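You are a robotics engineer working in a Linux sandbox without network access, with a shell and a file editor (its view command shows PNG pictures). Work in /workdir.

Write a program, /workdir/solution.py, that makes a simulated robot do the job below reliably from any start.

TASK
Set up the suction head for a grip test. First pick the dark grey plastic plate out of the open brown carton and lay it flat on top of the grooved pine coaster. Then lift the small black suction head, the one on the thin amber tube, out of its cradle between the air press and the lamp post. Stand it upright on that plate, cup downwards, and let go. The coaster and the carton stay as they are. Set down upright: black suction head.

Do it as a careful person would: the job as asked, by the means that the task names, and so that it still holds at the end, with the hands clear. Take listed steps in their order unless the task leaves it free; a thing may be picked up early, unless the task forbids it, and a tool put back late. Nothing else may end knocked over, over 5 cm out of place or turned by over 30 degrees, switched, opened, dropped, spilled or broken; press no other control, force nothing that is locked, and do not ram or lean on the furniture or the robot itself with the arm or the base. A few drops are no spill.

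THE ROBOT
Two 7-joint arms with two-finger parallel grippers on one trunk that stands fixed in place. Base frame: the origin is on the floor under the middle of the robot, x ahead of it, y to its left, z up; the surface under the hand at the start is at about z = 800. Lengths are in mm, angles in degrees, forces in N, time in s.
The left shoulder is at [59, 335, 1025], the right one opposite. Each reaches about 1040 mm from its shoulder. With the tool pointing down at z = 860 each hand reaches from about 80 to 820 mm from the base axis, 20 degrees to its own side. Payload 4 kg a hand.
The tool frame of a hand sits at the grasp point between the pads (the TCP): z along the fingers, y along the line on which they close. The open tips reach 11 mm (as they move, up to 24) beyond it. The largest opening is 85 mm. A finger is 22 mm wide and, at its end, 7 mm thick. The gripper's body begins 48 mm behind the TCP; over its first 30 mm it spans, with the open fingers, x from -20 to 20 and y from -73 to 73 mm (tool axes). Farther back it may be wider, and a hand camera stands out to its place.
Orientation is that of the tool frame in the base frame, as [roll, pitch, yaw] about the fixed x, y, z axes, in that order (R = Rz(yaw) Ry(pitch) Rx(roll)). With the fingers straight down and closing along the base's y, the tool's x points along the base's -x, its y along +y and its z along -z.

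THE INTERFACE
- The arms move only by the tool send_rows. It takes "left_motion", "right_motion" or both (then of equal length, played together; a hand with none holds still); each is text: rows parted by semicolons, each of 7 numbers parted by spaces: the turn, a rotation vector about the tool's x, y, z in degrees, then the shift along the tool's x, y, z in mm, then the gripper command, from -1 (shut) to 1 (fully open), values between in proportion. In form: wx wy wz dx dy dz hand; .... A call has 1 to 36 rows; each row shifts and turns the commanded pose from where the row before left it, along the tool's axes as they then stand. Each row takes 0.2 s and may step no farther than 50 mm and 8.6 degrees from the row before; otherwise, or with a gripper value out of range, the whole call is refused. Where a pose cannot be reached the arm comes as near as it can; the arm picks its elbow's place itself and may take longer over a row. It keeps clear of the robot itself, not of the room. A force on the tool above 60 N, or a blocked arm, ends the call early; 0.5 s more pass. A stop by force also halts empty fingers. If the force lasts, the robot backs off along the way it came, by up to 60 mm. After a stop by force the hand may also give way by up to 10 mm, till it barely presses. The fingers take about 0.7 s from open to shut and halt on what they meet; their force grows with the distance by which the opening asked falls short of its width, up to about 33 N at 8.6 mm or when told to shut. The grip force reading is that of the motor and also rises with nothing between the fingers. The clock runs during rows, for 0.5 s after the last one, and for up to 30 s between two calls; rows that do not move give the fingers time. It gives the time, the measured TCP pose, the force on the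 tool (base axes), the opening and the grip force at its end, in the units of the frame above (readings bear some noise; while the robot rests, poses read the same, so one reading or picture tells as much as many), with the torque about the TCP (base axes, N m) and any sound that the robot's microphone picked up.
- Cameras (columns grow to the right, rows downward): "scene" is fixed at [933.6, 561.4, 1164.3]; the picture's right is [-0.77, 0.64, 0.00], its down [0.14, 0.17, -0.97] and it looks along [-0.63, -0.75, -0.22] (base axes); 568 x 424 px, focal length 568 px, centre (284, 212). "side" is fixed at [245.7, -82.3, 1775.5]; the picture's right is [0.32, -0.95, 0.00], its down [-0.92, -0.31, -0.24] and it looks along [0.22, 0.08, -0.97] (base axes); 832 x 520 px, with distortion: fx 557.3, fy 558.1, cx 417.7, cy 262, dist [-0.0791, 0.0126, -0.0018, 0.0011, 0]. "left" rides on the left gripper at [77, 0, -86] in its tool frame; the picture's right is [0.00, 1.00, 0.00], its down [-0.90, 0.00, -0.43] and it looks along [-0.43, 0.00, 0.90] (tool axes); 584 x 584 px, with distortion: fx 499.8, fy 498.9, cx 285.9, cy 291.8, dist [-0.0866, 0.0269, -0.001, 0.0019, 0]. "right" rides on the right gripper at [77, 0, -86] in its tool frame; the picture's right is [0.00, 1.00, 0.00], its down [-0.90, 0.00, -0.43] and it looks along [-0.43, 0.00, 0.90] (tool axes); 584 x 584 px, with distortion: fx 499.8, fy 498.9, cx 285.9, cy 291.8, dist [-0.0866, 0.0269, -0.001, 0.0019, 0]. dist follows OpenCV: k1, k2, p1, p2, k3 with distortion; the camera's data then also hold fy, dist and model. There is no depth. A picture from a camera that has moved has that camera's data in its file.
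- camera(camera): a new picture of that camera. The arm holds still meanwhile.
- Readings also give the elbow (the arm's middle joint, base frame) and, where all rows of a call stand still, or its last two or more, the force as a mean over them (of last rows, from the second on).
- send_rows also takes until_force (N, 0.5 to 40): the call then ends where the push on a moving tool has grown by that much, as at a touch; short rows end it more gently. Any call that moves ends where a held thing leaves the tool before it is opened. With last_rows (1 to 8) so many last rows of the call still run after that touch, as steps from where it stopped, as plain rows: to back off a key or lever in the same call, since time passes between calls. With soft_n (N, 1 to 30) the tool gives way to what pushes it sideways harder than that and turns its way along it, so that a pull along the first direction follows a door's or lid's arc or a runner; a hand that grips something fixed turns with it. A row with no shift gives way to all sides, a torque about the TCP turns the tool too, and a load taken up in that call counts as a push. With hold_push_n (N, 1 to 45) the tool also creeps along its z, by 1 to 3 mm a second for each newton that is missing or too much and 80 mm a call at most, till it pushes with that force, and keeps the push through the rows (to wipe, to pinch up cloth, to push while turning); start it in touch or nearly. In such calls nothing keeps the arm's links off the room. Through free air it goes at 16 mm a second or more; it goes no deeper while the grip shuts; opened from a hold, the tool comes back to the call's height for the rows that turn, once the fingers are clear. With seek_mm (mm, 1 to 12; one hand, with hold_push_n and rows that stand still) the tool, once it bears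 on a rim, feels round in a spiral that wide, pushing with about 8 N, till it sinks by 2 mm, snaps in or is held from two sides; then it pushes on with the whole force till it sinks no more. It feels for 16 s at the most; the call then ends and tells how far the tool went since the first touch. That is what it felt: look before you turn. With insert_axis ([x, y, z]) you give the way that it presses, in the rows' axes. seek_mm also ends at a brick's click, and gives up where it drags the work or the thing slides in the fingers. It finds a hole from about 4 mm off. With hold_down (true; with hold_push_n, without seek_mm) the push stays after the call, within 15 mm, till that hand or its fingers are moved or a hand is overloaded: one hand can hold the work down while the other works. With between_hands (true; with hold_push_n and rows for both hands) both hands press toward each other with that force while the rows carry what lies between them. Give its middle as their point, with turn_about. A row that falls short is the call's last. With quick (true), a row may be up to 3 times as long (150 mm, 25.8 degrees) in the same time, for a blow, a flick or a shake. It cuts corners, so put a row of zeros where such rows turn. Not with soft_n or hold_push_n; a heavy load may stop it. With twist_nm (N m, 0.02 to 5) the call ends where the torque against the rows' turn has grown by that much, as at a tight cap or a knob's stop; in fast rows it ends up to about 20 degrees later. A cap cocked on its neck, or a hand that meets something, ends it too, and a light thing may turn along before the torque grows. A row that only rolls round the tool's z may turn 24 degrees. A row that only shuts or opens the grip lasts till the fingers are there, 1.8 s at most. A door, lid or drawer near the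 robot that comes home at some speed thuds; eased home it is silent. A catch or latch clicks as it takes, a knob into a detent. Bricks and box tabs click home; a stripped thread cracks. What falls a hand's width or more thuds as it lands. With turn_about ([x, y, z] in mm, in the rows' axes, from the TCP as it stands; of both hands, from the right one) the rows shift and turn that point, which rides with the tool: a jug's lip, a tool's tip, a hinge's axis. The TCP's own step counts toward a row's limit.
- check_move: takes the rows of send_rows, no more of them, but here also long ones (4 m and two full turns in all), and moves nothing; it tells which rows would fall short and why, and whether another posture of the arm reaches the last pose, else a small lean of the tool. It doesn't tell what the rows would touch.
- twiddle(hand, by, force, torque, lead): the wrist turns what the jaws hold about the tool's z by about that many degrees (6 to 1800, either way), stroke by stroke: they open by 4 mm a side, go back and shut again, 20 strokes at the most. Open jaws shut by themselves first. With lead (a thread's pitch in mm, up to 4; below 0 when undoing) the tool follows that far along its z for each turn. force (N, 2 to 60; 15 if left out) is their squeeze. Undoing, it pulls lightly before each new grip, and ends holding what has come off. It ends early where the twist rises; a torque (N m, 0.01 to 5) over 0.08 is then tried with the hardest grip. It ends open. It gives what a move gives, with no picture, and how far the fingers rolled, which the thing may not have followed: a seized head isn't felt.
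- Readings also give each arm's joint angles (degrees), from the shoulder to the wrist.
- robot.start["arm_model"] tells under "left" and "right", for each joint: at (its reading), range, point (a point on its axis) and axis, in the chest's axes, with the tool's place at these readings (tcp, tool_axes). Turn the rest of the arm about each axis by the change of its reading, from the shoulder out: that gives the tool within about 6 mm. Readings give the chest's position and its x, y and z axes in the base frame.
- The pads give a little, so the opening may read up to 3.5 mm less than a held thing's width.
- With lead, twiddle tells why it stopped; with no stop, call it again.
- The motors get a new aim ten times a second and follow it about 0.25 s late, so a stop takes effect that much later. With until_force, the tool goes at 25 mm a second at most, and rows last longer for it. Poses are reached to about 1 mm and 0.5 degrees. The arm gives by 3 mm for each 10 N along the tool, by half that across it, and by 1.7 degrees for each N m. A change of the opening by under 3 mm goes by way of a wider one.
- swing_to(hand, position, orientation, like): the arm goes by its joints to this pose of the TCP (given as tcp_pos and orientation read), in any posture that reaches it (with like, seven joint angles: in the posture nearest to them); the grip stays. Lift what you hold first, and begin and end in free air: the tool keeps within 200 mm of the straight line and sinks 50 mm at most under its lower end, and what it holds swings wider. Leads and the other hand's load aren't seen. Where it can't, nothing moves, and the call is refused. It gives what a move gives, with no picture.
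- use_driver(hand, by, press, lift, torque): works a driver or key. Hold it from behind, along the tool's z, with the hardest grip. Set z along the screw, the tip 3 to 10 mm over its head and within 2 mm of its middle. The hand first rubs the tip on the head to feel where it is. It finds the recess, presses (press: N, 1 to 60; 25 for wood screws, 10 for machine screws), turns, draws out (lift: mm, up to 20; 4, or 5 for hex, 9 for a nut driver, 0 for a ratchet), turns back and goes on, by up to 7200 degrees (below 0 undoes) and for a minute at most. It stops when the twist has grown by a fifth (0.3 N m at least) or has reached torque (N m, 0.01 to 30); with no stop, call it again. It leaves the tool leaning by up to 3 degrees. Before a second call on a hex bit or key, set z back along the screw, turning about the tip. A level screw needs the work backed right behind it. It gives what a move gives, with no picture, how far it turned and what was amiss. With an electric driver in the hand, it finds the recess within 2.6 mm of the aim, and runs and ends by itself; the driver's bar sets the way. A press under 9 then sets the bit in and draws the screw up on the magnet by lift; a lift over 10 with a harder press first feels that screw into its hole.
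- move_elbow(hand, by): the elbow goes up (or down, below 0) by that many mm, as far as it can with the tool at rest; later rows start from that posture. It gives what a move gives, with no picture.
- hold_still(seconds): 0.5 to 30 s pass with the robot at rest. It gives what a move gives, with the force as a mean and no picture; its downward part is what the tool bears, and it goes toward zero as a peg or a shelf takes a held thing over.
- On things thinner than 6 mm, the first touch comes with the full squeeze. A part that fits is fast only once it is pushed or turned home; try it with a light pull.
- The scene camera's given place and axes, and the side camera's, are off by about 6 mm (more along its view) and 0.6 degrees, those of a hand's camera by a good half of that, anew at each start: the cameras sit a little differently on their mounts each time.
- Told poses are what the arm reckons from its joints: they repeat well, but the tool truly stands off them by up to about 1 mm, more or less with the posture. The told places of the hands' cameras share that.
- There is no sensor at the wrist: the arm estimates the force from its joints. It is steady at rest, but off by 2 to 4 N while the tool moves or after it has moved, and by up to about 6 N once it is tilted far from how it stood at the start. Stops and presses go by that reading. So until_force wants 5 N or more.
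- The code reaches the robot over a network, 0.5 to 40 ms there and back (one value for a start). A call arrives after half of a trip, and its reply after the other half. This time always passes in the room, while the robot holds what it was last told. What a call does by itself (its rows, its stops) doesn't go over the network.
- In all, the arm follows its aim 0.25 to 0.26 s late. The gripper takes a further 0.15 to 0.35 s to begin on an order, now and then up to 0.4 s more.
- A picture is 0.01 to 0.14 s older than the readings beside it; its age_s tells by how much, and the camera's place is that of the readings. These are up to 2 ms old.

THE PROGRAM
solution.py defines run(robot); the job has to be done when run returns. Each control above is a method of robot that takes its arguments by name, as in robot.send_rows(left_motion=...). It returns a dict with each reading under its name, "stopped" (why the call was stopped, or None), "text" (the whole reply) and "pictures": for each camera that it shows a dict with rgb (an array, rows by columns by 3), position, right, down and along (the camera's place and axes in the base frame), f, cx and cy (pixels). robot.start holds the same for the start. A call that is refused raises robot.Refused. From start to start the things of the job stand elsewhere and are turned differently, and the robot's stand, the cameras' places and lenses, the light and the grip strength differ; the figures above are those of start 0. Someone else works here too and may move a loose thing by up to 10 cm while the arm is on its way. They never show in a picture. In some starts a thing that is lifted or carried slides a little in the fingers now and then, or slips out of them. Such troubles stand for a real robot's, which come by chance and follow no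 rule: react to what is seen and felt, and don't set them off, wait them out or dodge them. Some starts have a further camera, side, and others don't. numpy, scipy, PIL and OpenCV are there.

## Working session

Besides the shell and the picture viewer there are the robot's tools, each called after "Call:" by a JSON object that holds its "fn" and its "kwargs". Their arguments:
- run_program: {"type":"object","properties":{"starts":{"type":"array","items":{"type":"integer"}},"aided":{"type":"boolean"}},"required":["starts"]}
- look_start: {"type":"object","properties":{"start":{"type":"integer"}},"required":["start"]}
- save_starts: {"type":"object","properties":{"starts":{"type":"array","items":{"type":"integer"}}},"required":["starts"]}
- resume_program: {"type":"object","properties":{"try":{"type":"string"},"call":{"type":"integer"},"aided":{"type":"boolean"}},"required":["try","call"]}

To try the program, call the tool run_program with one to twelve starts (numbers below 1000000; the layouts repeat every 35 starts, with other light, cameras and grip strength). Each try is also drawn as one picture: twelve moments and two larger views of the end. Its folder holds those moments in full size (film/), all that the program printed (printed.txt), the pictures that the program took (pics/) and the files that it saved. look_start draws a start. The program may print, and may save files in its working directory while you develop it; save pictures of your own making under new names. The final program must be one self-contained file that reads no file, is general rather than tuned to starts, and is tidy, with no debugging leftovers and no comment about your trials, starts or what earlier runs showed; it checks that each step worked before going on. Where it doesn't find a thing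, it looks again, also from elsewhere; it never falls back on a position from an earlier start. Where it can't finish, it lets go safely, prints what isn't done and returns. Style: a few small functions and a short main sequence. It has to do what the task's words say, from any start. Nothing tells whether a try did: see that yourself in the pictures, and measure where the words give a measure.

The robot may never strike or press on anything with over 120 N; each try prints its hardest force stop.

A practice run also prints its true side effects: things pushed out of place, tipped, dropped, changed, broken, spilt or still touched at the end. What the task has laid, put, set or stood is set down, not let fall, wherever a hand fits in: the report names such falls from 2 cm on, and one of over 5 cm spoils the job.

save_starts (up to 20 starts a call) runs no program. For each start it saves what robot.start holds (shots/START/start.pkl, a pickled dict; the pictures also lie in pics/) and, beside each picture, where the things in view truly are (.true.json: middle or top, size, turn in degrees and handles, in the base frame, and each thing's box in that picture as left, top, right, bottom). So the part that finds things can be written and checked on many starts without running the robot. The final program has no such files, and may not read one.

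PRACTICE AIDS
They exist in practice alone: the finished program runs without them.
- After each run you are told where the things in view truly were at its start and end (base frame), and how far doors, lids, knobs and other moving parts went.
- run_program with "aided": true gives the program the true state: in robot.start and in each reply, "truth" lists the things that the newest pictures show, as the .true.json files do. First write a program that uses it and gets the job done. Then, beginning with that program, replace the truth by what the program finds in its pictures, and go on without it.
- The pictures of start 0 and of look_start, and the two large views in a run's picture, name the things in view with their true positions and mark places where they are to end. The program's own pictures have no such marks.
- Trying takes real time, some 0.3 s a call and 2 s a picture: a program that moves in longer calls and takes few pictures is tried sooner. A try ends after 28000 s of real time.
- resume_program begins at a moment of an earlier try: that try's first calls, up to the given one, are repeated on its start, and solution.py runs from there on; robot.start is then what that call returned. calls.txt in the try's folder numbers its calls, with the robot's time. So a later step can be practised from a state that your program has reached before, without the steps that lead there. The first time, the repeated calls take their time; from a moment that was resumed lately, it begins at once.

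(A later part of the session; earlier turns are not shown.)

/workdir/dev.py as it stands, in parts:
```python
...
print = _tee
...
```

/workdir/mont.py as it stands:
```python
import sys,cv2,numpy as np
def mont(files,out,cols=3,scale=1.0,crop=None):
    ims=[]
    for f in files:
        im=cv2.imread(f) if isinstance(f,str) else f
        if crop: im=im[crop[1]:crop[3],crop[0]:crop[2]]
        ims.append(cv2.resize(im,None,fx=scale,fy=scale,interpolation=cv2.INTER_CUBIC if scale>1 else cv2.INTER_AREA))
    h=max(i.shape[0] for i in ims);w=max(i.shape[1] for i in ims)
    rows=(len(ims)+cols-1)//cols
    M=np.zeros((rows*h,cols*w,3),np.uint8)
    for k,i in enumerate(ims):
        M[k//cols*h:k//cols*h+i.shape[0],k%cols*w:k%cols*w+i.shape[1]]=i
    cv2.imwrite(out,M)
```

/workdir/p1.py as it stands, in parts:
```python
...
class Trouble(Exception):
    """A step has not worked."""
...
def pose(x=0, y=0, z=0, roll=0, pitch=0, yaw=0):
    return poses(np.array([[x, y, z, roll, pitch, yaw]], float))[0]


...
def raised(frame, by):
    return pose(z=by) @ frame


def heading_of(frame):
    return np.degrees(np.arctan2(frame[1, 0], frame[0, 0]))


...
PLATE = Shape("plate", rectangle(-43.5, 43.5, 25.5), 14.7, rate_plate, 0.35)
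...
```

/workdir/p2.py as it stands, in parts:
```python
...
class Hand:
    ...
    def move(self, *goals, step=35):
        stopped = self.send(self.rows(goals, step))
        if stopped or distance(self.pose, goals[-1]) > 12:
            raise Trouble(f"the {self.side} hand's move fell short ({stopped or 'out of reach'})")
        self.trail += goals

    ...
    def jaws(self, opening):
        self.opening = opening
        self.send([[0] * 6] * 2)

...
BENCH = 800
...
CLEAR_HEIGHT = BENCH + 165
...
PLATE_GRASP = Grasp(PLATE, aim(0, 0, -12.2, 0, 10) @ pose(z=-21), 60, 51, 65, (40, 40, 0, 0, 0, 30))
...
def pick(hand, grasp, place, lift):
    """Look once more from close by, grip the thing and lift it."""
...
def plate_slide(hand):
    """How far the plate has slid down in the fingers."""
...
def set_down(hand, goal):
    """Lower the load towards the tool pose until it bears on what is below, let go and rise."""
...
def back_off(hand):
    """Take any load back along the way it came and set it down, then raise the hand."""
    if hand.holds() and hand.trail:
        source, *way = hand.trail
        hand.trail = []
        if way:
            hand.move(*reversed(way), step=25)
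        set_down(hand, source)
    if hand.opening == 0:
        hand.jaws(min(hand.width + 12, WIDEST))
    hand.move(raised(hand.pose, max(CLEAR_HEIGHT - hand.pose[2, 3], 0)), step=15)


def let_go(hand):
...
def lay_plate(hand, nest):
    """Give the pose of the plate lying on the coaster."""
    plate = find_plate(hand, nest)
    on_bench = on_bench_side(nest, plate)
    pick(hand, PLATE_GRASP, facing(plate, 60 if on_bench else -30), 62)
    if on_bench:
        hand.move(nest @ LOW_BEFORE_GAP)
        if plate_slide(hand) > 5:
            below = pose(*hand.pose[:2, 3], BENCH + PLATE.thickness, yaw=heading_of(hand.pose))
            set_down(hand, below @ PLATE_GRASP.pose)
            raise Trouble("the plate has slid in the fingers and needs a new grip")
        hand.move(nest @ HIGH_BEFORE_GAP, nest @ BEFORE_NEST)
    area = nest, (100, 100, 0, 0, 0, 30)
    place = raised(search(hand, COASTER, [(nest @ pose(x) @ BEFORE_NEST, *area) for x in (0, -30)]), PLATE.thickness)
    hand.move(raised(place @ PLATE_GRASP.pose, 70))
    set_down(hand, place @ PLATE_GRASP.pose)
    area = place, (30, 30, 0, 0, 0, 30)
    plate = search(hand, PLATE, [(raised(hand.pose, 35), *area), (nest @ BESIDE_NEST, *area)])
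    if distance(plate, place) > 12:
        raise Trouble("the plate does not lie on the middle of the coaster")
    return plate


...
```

Call:
{"fn": "run_program", "kwargs": {"starts": [12,13,14,15,16,17,18,19,20], "aided": true}}

```text
start 12: the program ran to its end; ended at 91 s after 61 calls; force stops 0; side effects: none; picture: runs/014_start12/film.png
truly, at the start (base frame, mm): grey plastic plate middle [349.0, 45.0, 811.0], turned -90.0 degrees; grooved pine coaster middle [669.0, -165.0, 864.0], turned -90.0 degrees; black suction head middle [653.0, -295.0, 885.0], turned -90.0 degrees; clamp pad middle [527.0, -134.0, 830.0], slid to -0.0 (shut 0.0, open 30.0); coaster carton middle [349.0, 45.0, 822.0], turned -90.0 degrees; cork scrap middle [607.0, -388.0, 879.0], turned -90.0 degrees; pine blank middle [572.0, 247.0, 834.0], turned -88.0 degrees; press platen middle [651.0, -43.0, 946.0], slid to -0.0 (shut 0.0, open 70.0); pine blank middle [571.0, 247.0, 822.0], turned -88.0 degrees; cork scrap middle [627.0, -389.0, 879.0], turned -90.0 degrees; transfer pusher middle [681.0, -269.0, 873.0], slid to -0.0 (shut 0.0, open 122.0); pine blank middle [572.0, 247.0, 810.0], turned -90.0 degrees; short grey plastic strip middle [529.0, -418.0, 808.0], turned -90.0 degrees; clear acrylic offcut middle [444.0, -404.0, 755.0], turned -108.0 degrees; blue parts box middle [570.0, 305.0, 822.0], turned -90.0 degrees; pine blank middle [569.0, 362.0, 834.0], turned -89.0 degrees
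truly, at the end (base frame, mm): grey plastic plate middle [671.0, -166.0, 877.0], turned -180.0 degrees; grooved pine coaster middle [669.0, -165.0, 864.0], turned -90.0 degrees; black suction head middle [679.0, -173.0, 908.0], turned -35.0 degrees; press platen middle [651.0, -43.0, 946.0], slid to -0.0 (shut 0.0, open 70.0); clamp pad middle [527.0, -134.0, 830.0], slid to -0.0 (shut 0.0, open 30.0); transfer pusher middle [681.0, -269.0, 873.0], slid to -0.0 (shut 0.0, open 122.0); coaster carton middle [348.0, 40.0, 822.0], turned -89.0 degrees; cork scrap middle [607.0, -388.0, 879.0], turned -90.0 degrees; pine blank middle [569.0, 362.0, 834.0], turned -89.0 degrees; cork pad middle [565.0, 515.0, 811.0], turned -90.0 degrees; cork scrap middle [627.0, -389.0, 879.0], turned -90.0 degrees; cork pad middle [566.0, 513.0, 808.0], turned -93.0 degrees; green cork tray middle [565.0, 515.0, 809.0], turned -90.0 degrees; pine blank middle [571.0, 364.0, 822.0], turned -91.0 degrees; pine blank middle [570.0, 362.0, 810.0], turned -88.0 degrees
truly, parts that move: clamp pad slides from 0 (shut) to 30 (open) mm: -0 at the start, -0 to -0 on the way, -0 at the end; press platen slides from 0 (shut) to 70 (open) mm: -0 at the start, -0 to -0 on the way, -0 at the end; transfer pusher slides from 0 (shut) to 122 (open) mm: -0 at the start, -0 to -0 on the way, -0 at the end
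DEV drop 12 p [353.1, 26.0, 889.5, -179.7, -10.0, 86.0]
Trouble: the right hand's move fell short (the held thing left).
Done: the suction head stands on the plate.

start 13: the program ran to its end; ended at 75 s after 51 calls; force stops 0; side effects: pvc plate was dropped, not set down; picture: runs/014_start13/film.png
truly, at the start (base frame, mm): grey plastic plate middle [414.0, 45.0, 811.0], turned -90.0 degrees; grooved pine coaster middle [719.0, -165.0, 864.0], turned -90.0 degrees; black suction head middle [703.0, -295.0, 885.0], turned -90.0 degrees; coaster carton middle [414.0, 45.0, 822.0], turned -90.0 degrees; pine blank middle [622.0, 247.0, 834.0], turned -88.0 degrees; pine blank middle [621.0, 247.0, 822.0], turned -88.0 degrees; pine blank middle [622.0, 247.0, 810.0], turned -90.0 degrees; press platen middle [701.0, -43.0, 946.0], slid to -0.0 (shut 0.0, open 70.0); blue parts box middle [620.0, 305.0, 822.0], turned -90.0 degrees; clamp pad middle [577.0, -134.0, 830.0], slid to -0.0 (shut 0.0, open 30.0); pine blank middle [619.0, 362.0, 834.0], turned -89.0 degrees; pine blank middle [621.0, 364.0, 822.0], turned -91.0 degrees; pine blank middle [620.0, 362.0, 810.0], turned -88.0 degrees; fittings drawer middle [406.0, 43.0, 675.0], slid to 0.0 (shut 0.0, open 340.0); blue glue dauber middle [740.0, 245.0, 826.0], turned -80.0 degrees; cork scrap middle [657.0, -388.0, 879.0], turned -90.0 degrees
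truly, at the end (base frame, mm): grey plastic plate middle [432.0, 38.0, 811.0], turned -87.0 degrees; grooved pine coaster middle [719.0, -165.0, 864.0], turned -90.0 degrees; black suction head middle [703.0, -295.0, 885.0], turned -90.0 degrees; coaster carton middle [416.0, 45.0, 822.0], turned -90.0 degrees; clamp pad middle [577.0, -134.0, 830.0], slid to -0.0 (shut 0.0, open 30.0); press platen middle [701.0, -43.0, 946.0], slid to -0.0 (shut 0.0, open 70.0); fittings drawer middle [406.0, 43.0, 675.0], slid to 0.0 (shut 0.0, open 340.0); pine blank middle [622.0, 247.0, 834.0], turned -88.0 degrees; pine blank middle [621.0, 247.0, 822.0], turned -88.0 degrees; pine blank middle [622.0, 247.0, 810.0], turned -90.0 degrees; blue parts box middle [620.0, 305.0, 822.0], turned -90.0 degrees; pine blank middle [619.0, 362.0, 834.0], turned -89.0 degrees; blue glue dauber middle [740.0, 245.0, 826.0], turned -80.0 degrees; pine blank middle [621.0, 364.0, 822.0], turned -91.0 degrees; pine blank middle [620.0, 362.0, 810.0], turned -88.0 degrees; transfer pusher middle [731.0, -269.0, 873.0], slid to -0.0 (shut 0.0, open 122.0)
truly, parts that move: press platen slides from 0 (shut) to 70 (open) mm: -0 at the start, -0 to -0 on the way, -0 at the end; clamp pad slides from 0 (shut) to 30 (open) mm: -0 at the start, -0 to -0 on the way, -0 at the end; fittings drawer slides from 0 (shut) to 340 (open) mm: 0 at the start, 0 to 0 on the way, 0 at the end; transfer pusher slides from 0 (shut) to 122 (open) mm: -0 at the start, -0 to -0 on the way, -0 at the end
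DEV drop 13 p [417.8, 14.0, 889.9, 179.6, -9.9, 82.0]
Trouble: the right hand's move fell short (the held thing left).
Trouble: the fingers do not get round the plate.
Trouble: the fingers do not get round the plate.
Trouble: the fingers do not get round the plate.
Trouble: the fingers do not get round the plate.
Stopped: the fingers do not get round the plate.
Not done: the plate is not laid on the coaster and the suction head is not stood on the plate.

start 14: the program ran to its end; ended at 75 s after 51 calls; force stops 0; side effects: pvc plate was dropped, not set down; picture: runs/014_start14/film.png
truly, at the start (base frame, mm): grey plastic plate middle [356.0, 45.0, 811.0], turned -90.0 degrees; grooved pine coaster middle [669.0, -165.0, 864.0], turned -90.0 degrees; black suction head middle [653.0, -295.0, 885.0], turned -90.0 degrees; coaster carton middle [356.0, 45.0, 822.0], turned -90.0 degrees; pine blank middle [572.0, 247.0, 834.0], turned -88.0 degrees; pine blank middle [571.0, 247.0, 822.0], turned -88.0 degrees; clamp pad middle [527.0, -134.0, 830.0], slid to -0.0 (shut 0.0, open 30.0); pine blank middle [572.0, 247.0, 810.0], turned -90.0 degrees; press platen middle [651.0, -43.0, 946.0], slid to -0.0 (shut 0.0, open 70.0); blue parts box middle [570.0, 305.0, 822.0], turned -90.0 degrees; pine blank middle [569.0, 362.0, 834.0], turned -89.0 degrees; cork scrap middle [607.0, -388.0, 879.0], turned -90.0 degrees; pine blank middle [571.0, 364.0, 822.0], turned -91.0 degrees; cork scrap middle [627.0, -389.0, 879.0], turned -90.0 degrees; pine blank middle [570.0, 362.0, 810.0], turned -88.0 degrees; transfer pusher middle [681.0, -269.0, 873.0], slid to -0.0 (shut 0.0, open 122.0)
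truly, at the end (base frame, mm): grey plastic plate middle [374.0, 45.0, 811.0], turned -94.0 degrees; grooved pine coaster middle [669.0, -165.0, 864.0], turned -90.0 degrees; black suction head middle [653.0, -295.0, 885.0], turned -90.0 degrees; coaster carton middle [357.0, 45.0, 822.0], turned -90.0 degrees; clamp pad middle [527.0, -134.0, 830.0], slid to -0.0 (shut 0.0, open 30.0); press platen middle [651.0, -43.0, 946.0], slid to -0.0 (shut 0.0, open 70.0); pine blank middle [572.0, 247.0, 834.0], turned -88.0 degrees; pine blank middle [571.0, 247.0, 822.0], turned -88.0 degrees; pine blank middle [572.0, 247.0, 810.0], turned -90.0 degrees; blue parts box middle [570.0, 305.0, 822.0], turned -90.0 degrees; pine blank middle [569.0, 362.0, 834.0], turned -89.0 degrees; blue glue dauber middle [690.0, 245.0, 826.0], turned -80.0 degrees; pine blank middle [571.0, 364.0, 822.0], turned -91.0 degrees; pine blank middle [570.0, 362.0, 810.0], turned -88.0 degrees; cork pad middle [565.0, 515.0, 811.0], turned -90.0 degrees; cork pad middle [566.0, 513.0, 808.0], turned -93.0 degrees
truly, parts that move: clamp pad slides from 0 (shut) to 30 (open) mm: -0 at the start, -0 to -0 on the way, -0 at the end; press platen slides from 0 (shut) to 70 (open) mm: -0 at the start, -0 to -0 on the way, -0 at the end; transfer pusher slides from 0 (shut) to 122 (open) mm: -0 at the start, -0 to -0 on the way, -0 at the end
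DEV drop 14 p [368.4, -10.3, 888.9, 179.9, -10.1, 74.6]
Trouble: the right hand's move fell short (the held thing left).
Trouble: the fingers do not get round the plate.
Trouble: the fingers do not get round the plate.
Trouble: the fingers do not get round the plate.
Trouble: the fingers do not get round the plate.
Stopped: the fingers do not get round the plate.
Not done: the plate is not laid on the coaster and the suction head is not stood on the plate.

start 15: the program ran to its end; ended at 102 s after 65 calls; force stops 0; side effects: none; picture: runs/014_start15/film.png
truly, at the start (base frame, mm): grey plastic plate middle [356.0, 95.0, 811.0], turned -90.0 degrees; grooved pine coaster middle [669.0, -115.0, 864.0], turned -90.0 degrees; black suction head middle [653.0, -245.0, 885.0], turned -90.0 degrees; coaster carton middle [356.0, 95.0, 822.0], turned -90.0 degrees; press platen middle [651.0, 7.0, 946.0], slid to -0.0 (shut 0.0, open 70.0); pine blank middle [572.0, 297.0, 834.0], turned -88.0 degrees; pine blank middle [571.0, 297.0, 822.0], turned -88.0 degrees; pine blank middle [572.0, 297.0, 810.0], turned -90.0 degrees; clamp pad middle [527.0, -84.0, 830.0], slid to -0.0 (shut 0.0, open 30.0); cork scrap middle [607.0, -338.0, 879.0], turned -90.0 degrees; blue parts box middle [570.0, 355.0, 822.0], turned -90.0 degrees; cork scrap middle [627.0, -339.0, 879.0], turned -90.0 degrees; transfer pusher middle [681.0, -219.0, 873.0], slid to -0.0 (shut 0.0, open 122.0); pine blank middle [569.0, 412.0, 834.0], turned -89.0 degrees; short grey plastic strip middle [536.0, -368.0, 808.0], turned -90.0 degrees; pine blank middle [571.0, 414.0, 822.0], turned -91.0 degrees
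truly, at the end (base frame, mm): grey plastic plate middle [672.0, -113.0, 877.0], turned -180.0 degrees; grooved pine coaster middle [669.0, -115.0, 864.0], turned -90.0 degrees; black suction head middle [684.0, -121.0, 908.0], turned -35.0 degrees; press platen middle [651.0, 7.0, 946.0], slid to -0.0 (shut 0.0, open 70.0); clamp pad middle [527.0, -84.0, 830.0], slid to -0.0 (shut 0.0, open 30.0); transfer pusher middle [681.0, -219.0, 873.0], slid to -0.0 (shut 0.0, open 122.0); cork scrap middle [607.0, -338.0, 879.0], turned -90.0 degrees; cork scrap middle [627.0, -339.0, 879.0], turned -90.0 degrees; coaster carton middle [357.0, 95.0, 822.0], turned -90.0 degrees; pine blank middle [569.0, 412.0, 834.0], turned -89.0 degrees; pine blank middle [571.0, 414.0, 822.0], turned -91.0 degrees; cork pad middle [565.0, 565.0, 811.0], turned -90.0 degrees; pine blank middle [570.0, 412.0, 810.0], turned -88.0 degrees; cork pad middle [566.0, 563.0, 808.0], turned -93.0 degrees; green cork tray middle [565.0, 565.0, 809.0], turned -90.0 degrees; short grey plastic strip middle [536.0, -368.0, 808.0], turned -90.0 degrees
truly, parts that move: press platen slides from 0 (shut) to 70 (open) mm: -0 at the start, -0 to -0 on the way, -0 at the end; clamp pad slides from 0 (shut) to 30 (open) mm: -0 at the start, -0 to -0 on the way, -0 at the end; transfer pusher slides from 0 (shut) to 122 (open) mm: -0 at the start, -0 to -0 on the way, -0 at the end
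DEV drop 15 p [370.2, 34.6, 889.5, 180.0, -10.0, 73.6]
Trouble: the right hand's move fell short (the held thing left).
Done: the suction head stands on the plate.

start 16: the program ran to its end; ended at 82 s after 47 calls; force stops 0; side effects: none; picture: runs/014_start16/film.png
truly, at the start (base frame, mm): grey plastic plate middle [363.0, 95.0, 811.0], turned -90.0 degrees; grooved pine coaster middle [669.0, -115.0, 864.0], turned -90.0 degrees; black suction head middle [653.0, -245.0, 885.0], turned -90.0 degrees; coaster carton middle [363.0, 95.0, 822.0], turned -90.0 degrees; press platen middle [651.0, 7.0, 946.0], slid to -0.0 (shut 0.0, open 70.0); clamp pad middle [527.0, -84.0, 830.0], slid to -0.0 (shut 0.0, open 30.0); pine blank middle [572.0, 297.0, 834.0], turned -88.0 degrees; pine blank middle [571.0, 297.0, 822.0], turned -88.0 degrees; pine blank middle [572.0, 297.0, 810.0], turned -90.0 degrees; cork scrap middle [607.0, -338.0, 879.0], turned -90.0 degrees; transfer pusher middle [681.0, -219.0, 873.0], slid to -0.0 (shut 0.0, open 122.0); cork scrap middle [627.0, -339.0, 879.0], turned -90.0 degrees; blue parts box middle [570.0, 355.0, 822.0], turned -90.0 degrees; pine blank middle [569.0, 412.0, 834.0], turned -89.0 degrees; short grey plastic strip middle [543.0, -368.0, 808.0], turned -90.0 degrees; pine blank middle [571.0, 414.0, 822.0], turned -91.0 degrees
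truly, at the end (base frame, mm): grey plastic plate middle [369.0, 17.0, 807.0], turned -91.0 degrees; grooved pine coaster middle [669.0, -115.0, 864.0], turned -90.0 degrees; black suction head middle [653.0, -245.0, 885.0], turned -90.0 degrees; coaster carton middle [360.0, 122.0, 822.0], turned -91.0 degrees; clamp pad middle [527.0, -84.0, 830.0], slid to -0.0 (shut 0.0, open 30.0); press platen middle [651.0, 7.0, 946.0], slid to -0.0 (shut 0.0, open 70.0); pine blank middle [572.0, 297.0, 834.0], turned -88.0 degrees; pine blank middle [571.0, 297.0, 822.0], turned -88.0 degrees; pine blank middle [572.0, 297.0, 810.0], turned -90.0 degrees; transfer pusher middle [681.0, -219.0, 873.0], slid to -0.0 (shut 0.0, open 122.0); pine blank middle [569.0, 412.0, 834.0], turned -89.0 degrees; pine blank middle [571.0, 414.0, 822.0], turned -91.0 degrees; clear acrylic offcut middle [444.0, -354.0, 755.0], turned -108.0 degrees; pine blank middle [570.0, 412.0, 810.0], turned -88.0 degrees; cork scrap middle [607.0, -338.0, 879.0], turned -90.0 degrees; green cork tray middle [565.0, 565.0, 809.0], turned -90.0 degrees
truly, parts that move: press platen slides from 0 (shut) to 70 (open) mm: -0 at the start, -0 to -0 on the way, -0 at the end; clamp pad slides from 0 (shut) to 30 (open) mm: -0 at the start, -0 to -0 on the way, -0 at the end; transfer pusher slides from 0 (shut) to 122 (open) mm: -0 at the start, -0 to -0 on the way, -0 at the end
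DEV drop 16 p [373.4, 24.7, 889.7, 179.9, -10.2, 70.8]
Trouble: the right hand's move fell short (the held thing left).
Trouble: the plate is no longer where it was.
Trouble: the plate is no longer where it was.
Trouble: the plate is no longer where it was.
Trouble: the plate is no longer where it was.
Stopped: the plate is no longer where it was.
Not done: the plate is not laid on the coaster and the suction head is not stood on the plate.

start 17: the program ran to its end; ended at 105 s after 65 calls; force stops 0; side effects: none; picture: runs/014_start17/film.png
truly, at the start (base frame, mm): grey plastic plate middle [362.0, 95.0, 811.0], turned -90.0 degrees; grooved pine coaster middle [669.0, -115.0, 864.0], turned -90.0 degrees; black suction head middle [653.0, -245.0, 885.0], turned -90.0 degrees; clamp pad middle [527.0, -84.0, 830.0], slid to -0.0 (shut 0.0, open 30.0); cork scrap middle [607.0, -338.0, 879.0], turned -90.0 degrees; press platen middle [651.0, 7.0, 946.0], slid to -0.0 (shut 0.0, open 70.0); coaster carton middle [362.0, 95.0, 822.0], turned -90.0 degrees; cork scrap middle [627.0, -339.0, 879.0], turned -90.0 degrees; transfer pusher middle [681.0, -219.0, 873.0], slid to -0.0 (shut 0.0, open 122.0); pine blank middle [572.0, 297.0, 834.0], turned -88.0 degrees; pine blank middle [571.0, 297.0, 822.0], turned -88.0 degrees; short grey plastic strip middle [542.0, -368.0, 808.0], turned -90.0 degrees; pine blank middle [572.0, 297.0, 810.0], turned -90.0 degrees; clear acrylic offcut middle [444.0, -354.0, 755.0], turned -108.0 degrees; blue parts box middle [570.0, 355.0, 822.0], turned -90.0 degrees; pine blank middle [569.0, 412.0, 834.0], turned -89.0 degrees
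truly, at the end (base frame, mm): grey plastic plate middle [671.0, -115.0, 877.0], turned 180.0 degrees; grooved pine coaster middle [669.0, -115.0, 864.0], turned -90.0 degrees; black suction head middle [681.0, -121.0, 908.0], turned -35.0 degrees; press platen middle [651.0, 7.0, 946.0], slid to -0.0 (shut 0.0, open 70.0); clamp pad middle [527.0, -84.0, 830.0], slid to -0.0 (shut 0.0, open 30.0); transfer pusher middle [681.0, -219.0, 873.0], slid to -0.0 (shut 0.0, open 122.0); cork scrap middle [607.0, -338.0, 879.0], turned -90.0 degrees; cork scrap middle [627.0, -339.0, 879.0], turned -90.0 degrees; coaster carton middle [362.0, 104.0, 822.0], turned -90.0 degrees; pine blank middle [569.0, 412.0, 834.0], turned -89.0 degrees; pine blank middle [571.0, 414.0, 822.0], turned -91.0 degrees; cork pad middle [565.0, 565.0, 811.0], turned -90.0 degrees; pine blank middle [570.0, 412.0, 810.0], turned -88.0 degrees; cork pad middle [566.0, 563.0, 808.0], turned -93.0 degrees; green cork tray middle [565.0, 565.0, 809.0], turned -90.0 degrees; short grey plastic strip middle [542.0, -368.0, 808.0], turned -90.0 degrees
truly, parts that move: clamp pad slides from 0 (shut) to 30 (open) mm: -0 at the start, -0 to -0 on the way, -0 at the end; press platen slides from 0 (shut) to 70 (open) mm: -0 at the start, -0 to -0 on the way, -0 at the end; transfer pusher slides from 0 (shut) to 122 (open) mm: -0 at the start, -0 to -0 on the way, -0 at the end
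DEV drop 17 p [377.6, 17.5, 889.9, -179.9, -10.1, 69.2]
Trouble: the right hand's move fell short (the held thing left).
Done: the suction head stands on the plate.

start 18: the program ran to its end; ended at 155 s after 99 calls; force stops 0; side effects: none; picture: runs/014_start18/film.png
truly, at the start (base frame, mm): grey plastic plate middle [408.0, 95.0, 811.0], turned -90.0 degrees; grooved pine coaster middle [719.0, -114.0, 864.0], turned -90.0 degrees; black suction head middle [703.0, -245.0, 885.0], turned -90.0 degrees; coaster carton middle [408.0, 95.0, 822.0], turned -90.0 degrees; clamp pad middle [577.0, -84.0, 830.0], slid to -0.0 (shut 0.0, open 30.0); press platen middle [701.0, 7.0, 946.0], slid to -0.0 (shut 0.0, open 70.0); cork scrap middle [657.0, -337.0, 879.0], turned -90.0 degrees; pine blank middle [622.0, 297.0, 834.0], turned -88.0 degrees; pine blank middle [621.0, 297.0, 822.0], turned -88.0 degrees; cork scrap middle [677.0, -339.0, 879.0], turned -90.0 degrees; pine blank middle [622.0, 297.0, 810.0], turned -90.0 degrees; transfer pusher middle [731.0, -219.0, 873.0], slid to -0.0 (shut 0.0, open 122.0); short grey plastic strip middle [588.0, -368.0, 808.0], turned -90.0 degrees; clear acrylic offcut middle [494.0, -354.0, 755.0], turned -108.0 degrees; blue parts box middle [620.0, 355.0, 822.0], turned -90.0 degrees; pine blank middle [619.0, 412.0, 834.0], turned -89.0 degrees
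truly, at the end (base frame, mm): grey plastic plate middle [720.0, -114.0, 877.0], turned 180.0 degrees; grooved pine coaster middle [719.0, -115.0, 864.0], turned -90.0 degrees; black suction head middle [729.0, -123.0, 908.0], turned -35.0 degrees; press platen middle [701.0, 7.0, 946.0], slid to -0.0 (shut 0.0, open 70.0); clamp pad middle [577.0, -84.0, 830.0], slid to -0.0 (shut 0.0, open 30.0); transfer pusher middle [731.0, -219.0, 873.0], slid to -0.0 (shut 0.0, open 122.0); coaster carton middle [407.0, 106.0, 822.0], turned -90.0 degrees; cork scrap middle [657.0, -337.0, 879.0], turned -90.0 degrees; cork scrap middle [677.0, -339.0, 879.0], turned -90.0 degrees; pine blank middle [619.0, 412.0, 834.0], turned -89.0 degrees; short grey plastic strip middle [588.0, -368.0, 808.0], turned -90.0 degrees; pine blank middle [620.0, 414.0, 822.0], turned -90.0 degrees
truly, parts that move: clamp pad slides from 0 (shut) to 30 (open) mm: -0 at the start, -0 to -0 on the way, -0 at the end; press platen slides from 0 (shut) to 70 (open) mm: -0 at the start, -0 to -0 on the way, -0 at the end; transfer pusher slides from 0 (shut) to 122 (open) mm: -0 at the start, -0 to -0 on the way, -0 at the end; feeder pusher slides from 0 (shut) to 106 (open) mm: -0 at the start, -0 to -0 on the way, -0 at the end
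DEV drop 18 p [428.8, 8.4, 889.9, -179.7, -10.0, 65.8]
Trouble: the right hand's move fell short (the held thing left).
Trouble: the plate has slid in the fingers and needs a new grip.
Trouble: the plate has slid in the fingers and needs a new grip.
Done: the suction head stands on the plate.

start 19: the program ran to its end; ended at 112 s after 75 calls; force stops 0; side effects: none; picture: runs/014_start19/film.png
truly, at the start (base frame, mm): grey plastic plate middle [408.0, 145.0, 811.0], turned -90.0 degrees; grooved pine coaster middle [719.0, -65.0, 864.0], turned -90.0 degrees; black suction head middle [703.0, -195.0, 885.0], turned -90.0 degrees; coaster carton middle [408.0, 145.0, 822.0], turned -90.0 degrees; pine blank middle [622.0, 347.0, 834.0], turned -88.0 degrees; pine blank middle [621.0, 347.0, 822.0], turned -88.0 degrees; pine blank middle [622.0, 347.0, 810.0], turned -90.0 degrees; press platen middle [701.0, 57.0, 946.0], slid to -0.0 (shut 0.0, open 70.0); blue parts box middle [620.0, 405.0, 822.0], turned -90.0 degrees; pine blank middle [619.0, 462.0, 834.0], turned -89.0 degrees; pine blank middle [621.0, 464.0, 822.0], turned -91.0 degrees; cork scrap middle [657.0, -288.0, 879.0], turned -90.0 degrees; pine blank middle [620.0, 462.0, 810.0], turned -88.0 degrees; clamp pad middle [577.0, -34.0, 830.0], slid to -0.0 (shut 0.0, open 30.0); cork scrap middle [677.0, -289.0, 879.0], turned -90.0 degrees; blue glue dauber middle [740.0, 345.0, 826.0], turned -80.0 degrees
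truly, at the end (base frame, mm): grey plastic plate middle [719.0, -66.0, 877.0], turned -179.0 degrees; grooved pine coaster middle [719.0, -65.0, 864.0], turned -90.0 degrees; black suction head middle [729.0, -74.0, 908.0], turned -34.0 degrees; press platen middle [701.0, 57.0, 946.0], slid to -0.0 (shut 0.0, open 70.0); clamp pad middle [577.0, -34.0, 830.0], slid to -0.0 (shut 0.0, open 30.0); transfer pusher middle [731.0, -169.0, 873.0], slid to -0.0 (shut 0.0, open 122.0); cork scrap middle [657.0, -288.0, 879.0], turned -90.0 degrees; cork scrap middle [677.0, -289.0, 879.0], turned -90.0 degrees; coaster carton middle [412.0, 144.0, 822.0], turned -89.0 degrees; short grey plastic strip middle [588.0, -318.0, 808.0], turned -90.0 degrees; pine blank middle [619.0, 462.0, 834.0], turned -89.0 degrees; clear acrylic offcut middle [494.0, -304.0, 755.0], turned -108.0 degrees; pine blank middle [621.0, 464.0, 822.0], turned -91.0 degrees; work lamp button middle [504.0, -252.0, 1541.0], slid to -0.0 (shut 0.0, open 4.0); long grey plastic bar middle [588.0, -381.0, 809.0], turned -90.0 degrees; pine blank middle [620.0, 462.0, 810.0], turned -88.0 degrees
truly, parts that move: press platen slides from 0 (shut) to 70 (open) mm: -0 at the start, -0 to -0 on the way, -0 at the end; clamp pad slides from 0 (shut) to 30 (open) mm: -0 at the start, -0 to -0 on the way, -0 at the end; transfer pusher slides from 0 (shut) to 122 (open) mm: -0 at the start, -0 to -0 on the way, -0 at the end; work lamp button slides from 0 (shut) to 4 (open) mm: -0 at the start, -0 to -0 on the way, -0 at the end; red swing clamp lever turns from 0 (shut) to 85 (open) degrees: 85 at the start, 85 to 85 on the way, 85 at the end
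DEV drop 19 p [416.3, 103.1, 889.1, -179.9, -10.2, 79.2]
Trouble: the right hand's move fell short (the held thing left).
Trouble: the fingers do not get round the plate.
Trouble: the fingers do not get round the plate.
Done: the suction head stands on the plate.

start 20: the program ran to its end; ended at 90 s after 63 calls; force stops 0; side effects: none; picture: runs/014_start20/film.png
truly, at the start (base frame, mm): grey plastic plate middle [360.0, 95.0, 811.0], turned -90.0 degrees; grooved pine coaster middle [669.0, -115.0, 864.0], turned -90.0 degrees; black suction head middle [653.0, -245.0, 885.0], turned -90.0 degrees; coaster carton middle [360.0, 95.0, 822.0], turned -90.0 degrees; pine blank middle [572.0, 297.0, 834.0], turned -88.0 degrees; press platen middle [651.0, 7.0, 946.0], slid to -0.0 (shut 0.0, open 70.0); clamp pad middle [527.0, -84.0, 830.0], slid to -0.0 (shut 0.0, open 30.0); pine blank middle [571.0, 297.0, 822.0], turned -88.0 degrees; pine blank middle [572.0, 297.0, 810.0], turned -90.0 degrees; blue parts box middle [570.0, 355.0, 822.0], turned -90.0 degrees; pine blank middle [569.0, 412.0, 834.0], turned -89.0 degrees; pine blank middle [571.0, 414.0, 822.0], turned -91.0 degrees; cork scrap middle [607.0, -338.0, 879.0], turned -90.0 degrees; pine blank middle [570.0, 412.0, 810.0], turned -88.0 degrees; cork scrap middle [627.0, -339.0, 879.0], turned -90.0 degrees; transfer pusher middle [681.0, -219.0, 873.0], slid to -0.0 (shut 0.0, open 122.0)
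truly, at the end (base frame, mm): grey plastic plate middle [671.0, -114.0, 877.0], turned 180.0 degrees; grooved pine coaster middle [669.0, -115.0, 864.0], turned -90.0 degrees; black suction head middle [681.0, -121.0, 908.0], turned -36.0 degrees; press platen middle [651.0, 7.0, 946.0], slid to -0.0 (shut 0.0, open 70.0); clamp pad middle [527.0, -84.0, 830.0], slid to -0.0 (shut 0.0, open 30.0); transfer pusher middle [681.0, -219.0, 873.0], slid to -0.0 (shut 0.0, open 122.0); cork scrap middle [607.0, -338.0, 879.0], turned -90.0 degrees; cork scrap middle [627.0, -339.0, 879.0], turned -90.0 degrees; coaster carton middle [360.0, 95.0, 822.0], turned -90.0 degrees; pine blank middle [569.0, 412.0, 834.0], turned -89.0 degrees; pine blank middle [571.0, 414.0, 822.0], turned -91.0 degrees; cork pad middle [565.0, 565.0, 811.0], turned -90.0 degrees; pine blank middle [570.0, 412.0, 810.0], turned -88.0 degrees; cork pad middle [566.0, 563.0, 808.0], turned -93.0 degrees; green cork tray middle [565.0, 565.0, 809.0], turned -90.0 degrees; short grey plastic strip middle [540.0, -368.0, 808.0], turned -90.0 degrees
truly, parts that move: press platen slides from 0 (shut) to 70 (open) mm: -0 at the start, -0 to -0 on the way, -0 at the end; clamp pad slides from 0 (shut) to 30 (open) mm: -0 at the start, -0 to -0 on the way, -0 at the end; transfer pusher slides from 0 (shut) to 122 (open) mm: -0 at the start, -0 to -0 on the way, -0 at the end; fittings drawer slides from 0 (shut) to 340 (open) mm: 0 at the start, 0 to 0 on the way, 0 at the end
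DEV drop 20 p [666.8, -113.2, 962.0, 179.9, -10.4, 0.0]
Trouble: the right hand's move fell short (the held thing left).
Done: the suction head stands on the plate.
```

```bash
cd /workdir; for s in 15 16 17 18; do python lg.py runs/014_start$s | awk '/DEV/{f=1} f' | grep -E "fit .* plate|stopped|TXT" | head -9 | cut -c1-140; done; ls runs/014_start16/pics | grep png | tr '\n' ' '
```

```text
     TXT DEV drop 15 p [370.2, 34.6, 889.5, 180.0, -10.0, 73.6]
     TXT Trouble: the right hand's move fell short (the held thing left).
    fit 8 plate [370.   26.1 818.7   0.    0.   68.5] 0.25 err [ -1.  -10.9 -40.8  -5.5] tilt 0
    fit 8 plate [370.7  31.7 842.8  14.9  14.2  73.9] 0.38 err [ -0.3  -5.3 -16.7  -0.1] tilt 0
    fit 9 plate [376.4  64.1 818.7   0.    0.    7.8] -0.11 err [  5.4  27.1 -40.8 -66.2] tilt 0
    fit 9 plate [375.5  68.  809.3  23.7  -6.4 -12.6] 0.05 err [  4.5  31.  -50.2 -86.6] tilt 0
    fit 10 plate [373.5  44.1 818.7   0.    0.   73.9] 0.27 err [  2.5   7.1 -40.8  -0.1] tilt 0
    fit 10 plate [370.2  37.1 856.7   2.1  -2.1  73.5] 0.65 err [-0.8  0.1 -2.8 -0.5] tilt 0
    fit 11 plate [370.   34.8 856.6   2.1  -2.1  73.2] 0.62 err [-1.  -2.2 -2.9 -0.8] tilt 0
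     TXT DEV drop 16 p [373.4, 24.7, 889.7, 179.9, -10.2, 70.8]
     TXT Trouble: the right hand's move fell short (the held thing left).
    fit 8 plate [367.9  17.4 818.7   0.    0.   88.7] 0.04 err [-1.1  0.4  4.2 -0.3] tilt 0
    fit 8 plate [367.2   5.3 801.9   1.7  -8.6  88.5] 0.47 err [ -1.8 -11.7 -12.6  -0.5] tilt 0
    fit 9 plate [378.7  58.5 818.7   0.    0.    9.8] -0.08 err [  9.7  41.5   4.2 -79.2] tilt 0
    fit 9 plate [379.1  50.8 812.5   1.1 -14.2   7.6] 0.09 err [ 10.1  33.8  -2.  -81.4] tilt 0
    fit 10 plate [368.1  16.7 818.7   0.    0.  -92. ] 0.29 err [-0.9 -0.3  4.2 -1. ] tilt 0
    fit 10 plate [368.1  14.2 814.9   3.9  11.2 -91.5] 0.51 err [-0.9 -2.8  0.4 -0.5] tilt 0
    fit 11 plate [367.7  12.  814.4  -4.2 -11.1  90. ] 0.32 err [-1.3 -5.  -0.1  1. ] tilt 0
     TXT DEV drop 17 p [377.6, 17.5, 889.9, -179.9, -10.1, 69.2]
     TXT Trouble: the right hand's move fell short (the held thing left).
    fit 8 plate [373.   11.9 818.7   0.    0.  -87.5] -0.02 err [  0.    7.9 -17.8   3.5] tilt 31
    fit 8 plate [374.1  -1.4 827.2   2.6  31.6 -90.2] 0.35 err [ 1.1 -5.4 -9.3  0.8] tilt 31
    fit 9 plate [393.5  58.4 818.7   0.    0.   -6.4] -0.13 err [ 20.5  54.4 -17.8  84.6] tilt 31
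    fit 9 plate [396.4  56.8 837.4  28.5  -6.6  13.9] 0.04 err [ 23.4  52.8   0.9 -75.1] tilt 31
    fit 10 plate [373.4   8.7 818.7   0.    0.  -90.5] 0.19 err [  0.4   4.7 -17.8   0.5] tilt 31
    fit 10 plate [373.4   1.2 833.6   0.6  31.8 -90.4] 0.69 err [ 0.4 -2.8 -2.9  0.6] tilt 31
    fit 11 plate [373.2   0.2 833.   -0.6 -31.8  89.5] 0.66 err [ 0.2 -3.8 -3.5  0.5] tilt 31
     TXT DEV drop 18 p [428.8, 8.4, 889.9, -179.7, -10.0, 65.8]
     TXT Trouble: the right hand's move fell short (the held thing left).
    fit 8 plate [418.7   1.5 818.7   0.    0.   75.7] -0.21 err [-0.3  3.5  4.2 -0.3] tilt 0
    fit 8 plate [417.  -11.9 801.   -8.6  -8.4  77.7] 0.3 err [ -2.   -9.9 -13.5   1.7] tilt 0
    fit 9 plate [432.3  57.3 818.7   0.    0.   -6.3] -0.12 err [ 13.3  59.3   4.2 -82.3] tilt 0
    fit 9 plate [432.   52.5 833.5  20.7 -12.7   3.5] 0.13 err [ 13.   54.5  19.  -72.5] tilt 0
    fit 10 plate [420.   -1.5 818.7   0.    0.   75.7] 0.52 err [ 1.   0.5  4.2 -0.3] tilt 0
    fit 11 plate [419.8   0.2 818.7   0.    0.   76.2] 0.33 err [0.8 2.2 4.2 0.2] tilt 0
    fit 11 plate [419.2  -2.  814.8   1.7  -1.2  76.3] 0.65 err [0.2 0.  0.3 0.3] tilt 0
000_left.png 000_right.png 000_scene.png 000_side.png 005_right.png 007_right.png 009_right.png 012_right.png 014_right.png 022_right.png 025_right.png 030_right.png 032_right.png 035_right.png 037_right.png 041_right.png 044_right.png 048_right.png 050_right.png 054_right.png 057_right.png 
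```

```bash
cd /workdir && python lg.py runs/014_start16 | awk '/DEV/{f=1} f' | grep -E "fit .* plate|stopped|TXT" | sed -n 9,14p | cut -c1-140; python -c "
from mont import *
mont(['runs/014_start16/pics/0%d_right.png'%k for k in (22,30,32)]+['runs/014_start13/pics/0%d_right.png'%k for k in (22,25)],'v/a.png',cols=3,scale=0.7)"
```

```text
    fit 11 plate [367.7  12.  814.4  -4.2 -11.1  90. ] 0.32 err [-1.3 -5.  -0.1  1. ] tilt 0
    fit 11 plate [367.8  17.6 818.9   2.   -2.9  88.9] 0.44 err [-1.2  0.6  4.4 -0.1] tilt 0
     TXT Trouble: the plate is no longer where it was.
    fit 12 plate [367.9  17.6 818.7   0.    0.   88.7] 0.12 err [-1.1  0.6  4.2 -0.3] tilt 0
    fit 12 plate [367.3   6.  808.7  -0.2 -14.6  88.3] 0.64 err [ -1.7 -11.   -5.8  -0.7] tilt 0
    fit 13 plate [367.6   9.4 809.6   0.1 -14.6  87.2] 0.25 err [-1.4 -7.6 -4.9 -1.8] tilt 0
```

View /workdir/v/a.png

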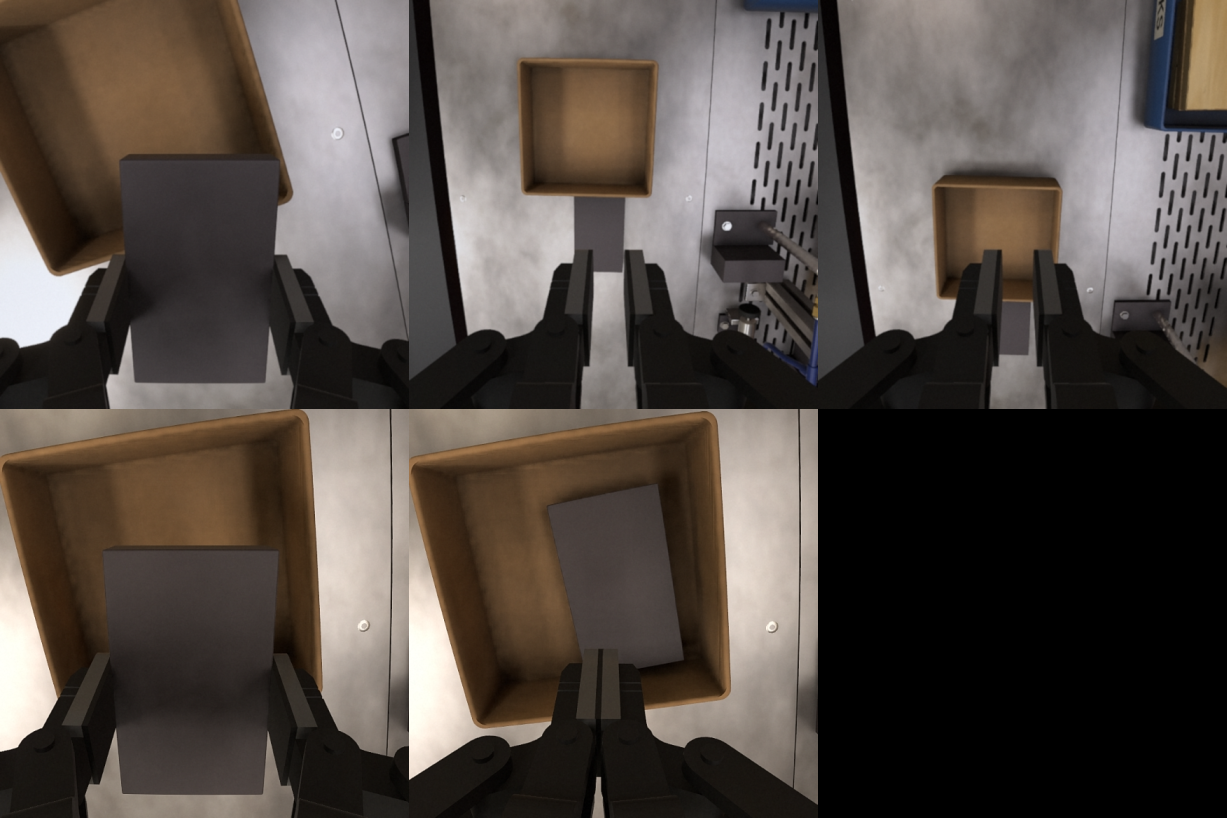

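```bash
cd /workdir && python - <<'E'
s=open('p2.py').read()
s=s.replace('''        if plate_slide(hand) > 5:
            below = pose(*hand.pose[:2, 3], BENCH + PLATE.thickness, yaw=heading_of(hand.pose))
            set_down(hand, below @ PLATE_GRASP.pose)
            raise Trouble("the plate has slid in the fingers and needs a new grip")
''','''        if plate_slide(hand) > 3.5:
            print("The plate has slid in the fingers; taking a new grip on the bench.")
            below = pose(*hand.pose[:2, 3], BENCH + PLATE.thickness, yaw=heading_of(hand.pose))
            set_down(hand, below @ PLATE_GRASP.pose)
            pick(hand, PLATE_GRASP, below, 62)
''')
s=s.replace('''    hand.move(raised(hand.pose, max(CLEAR_HEIGHT - hand.pose[2, 3], 0)), step=15)
''','''    hand.move(raised(hand.pose, max(CLEAR_HEIGHT - hand.pose[2, 3], 0)), step=15)
    hand.jaws(PLATE_GRASP.opening + 5)  # out of the camera's way
''')
open('p2.py','w').write(s)
E
cat p1.py p2.py > prog.py; cat prog.py dev.py > solution.py; python -c "import solution"
```

```text
(no output)
```

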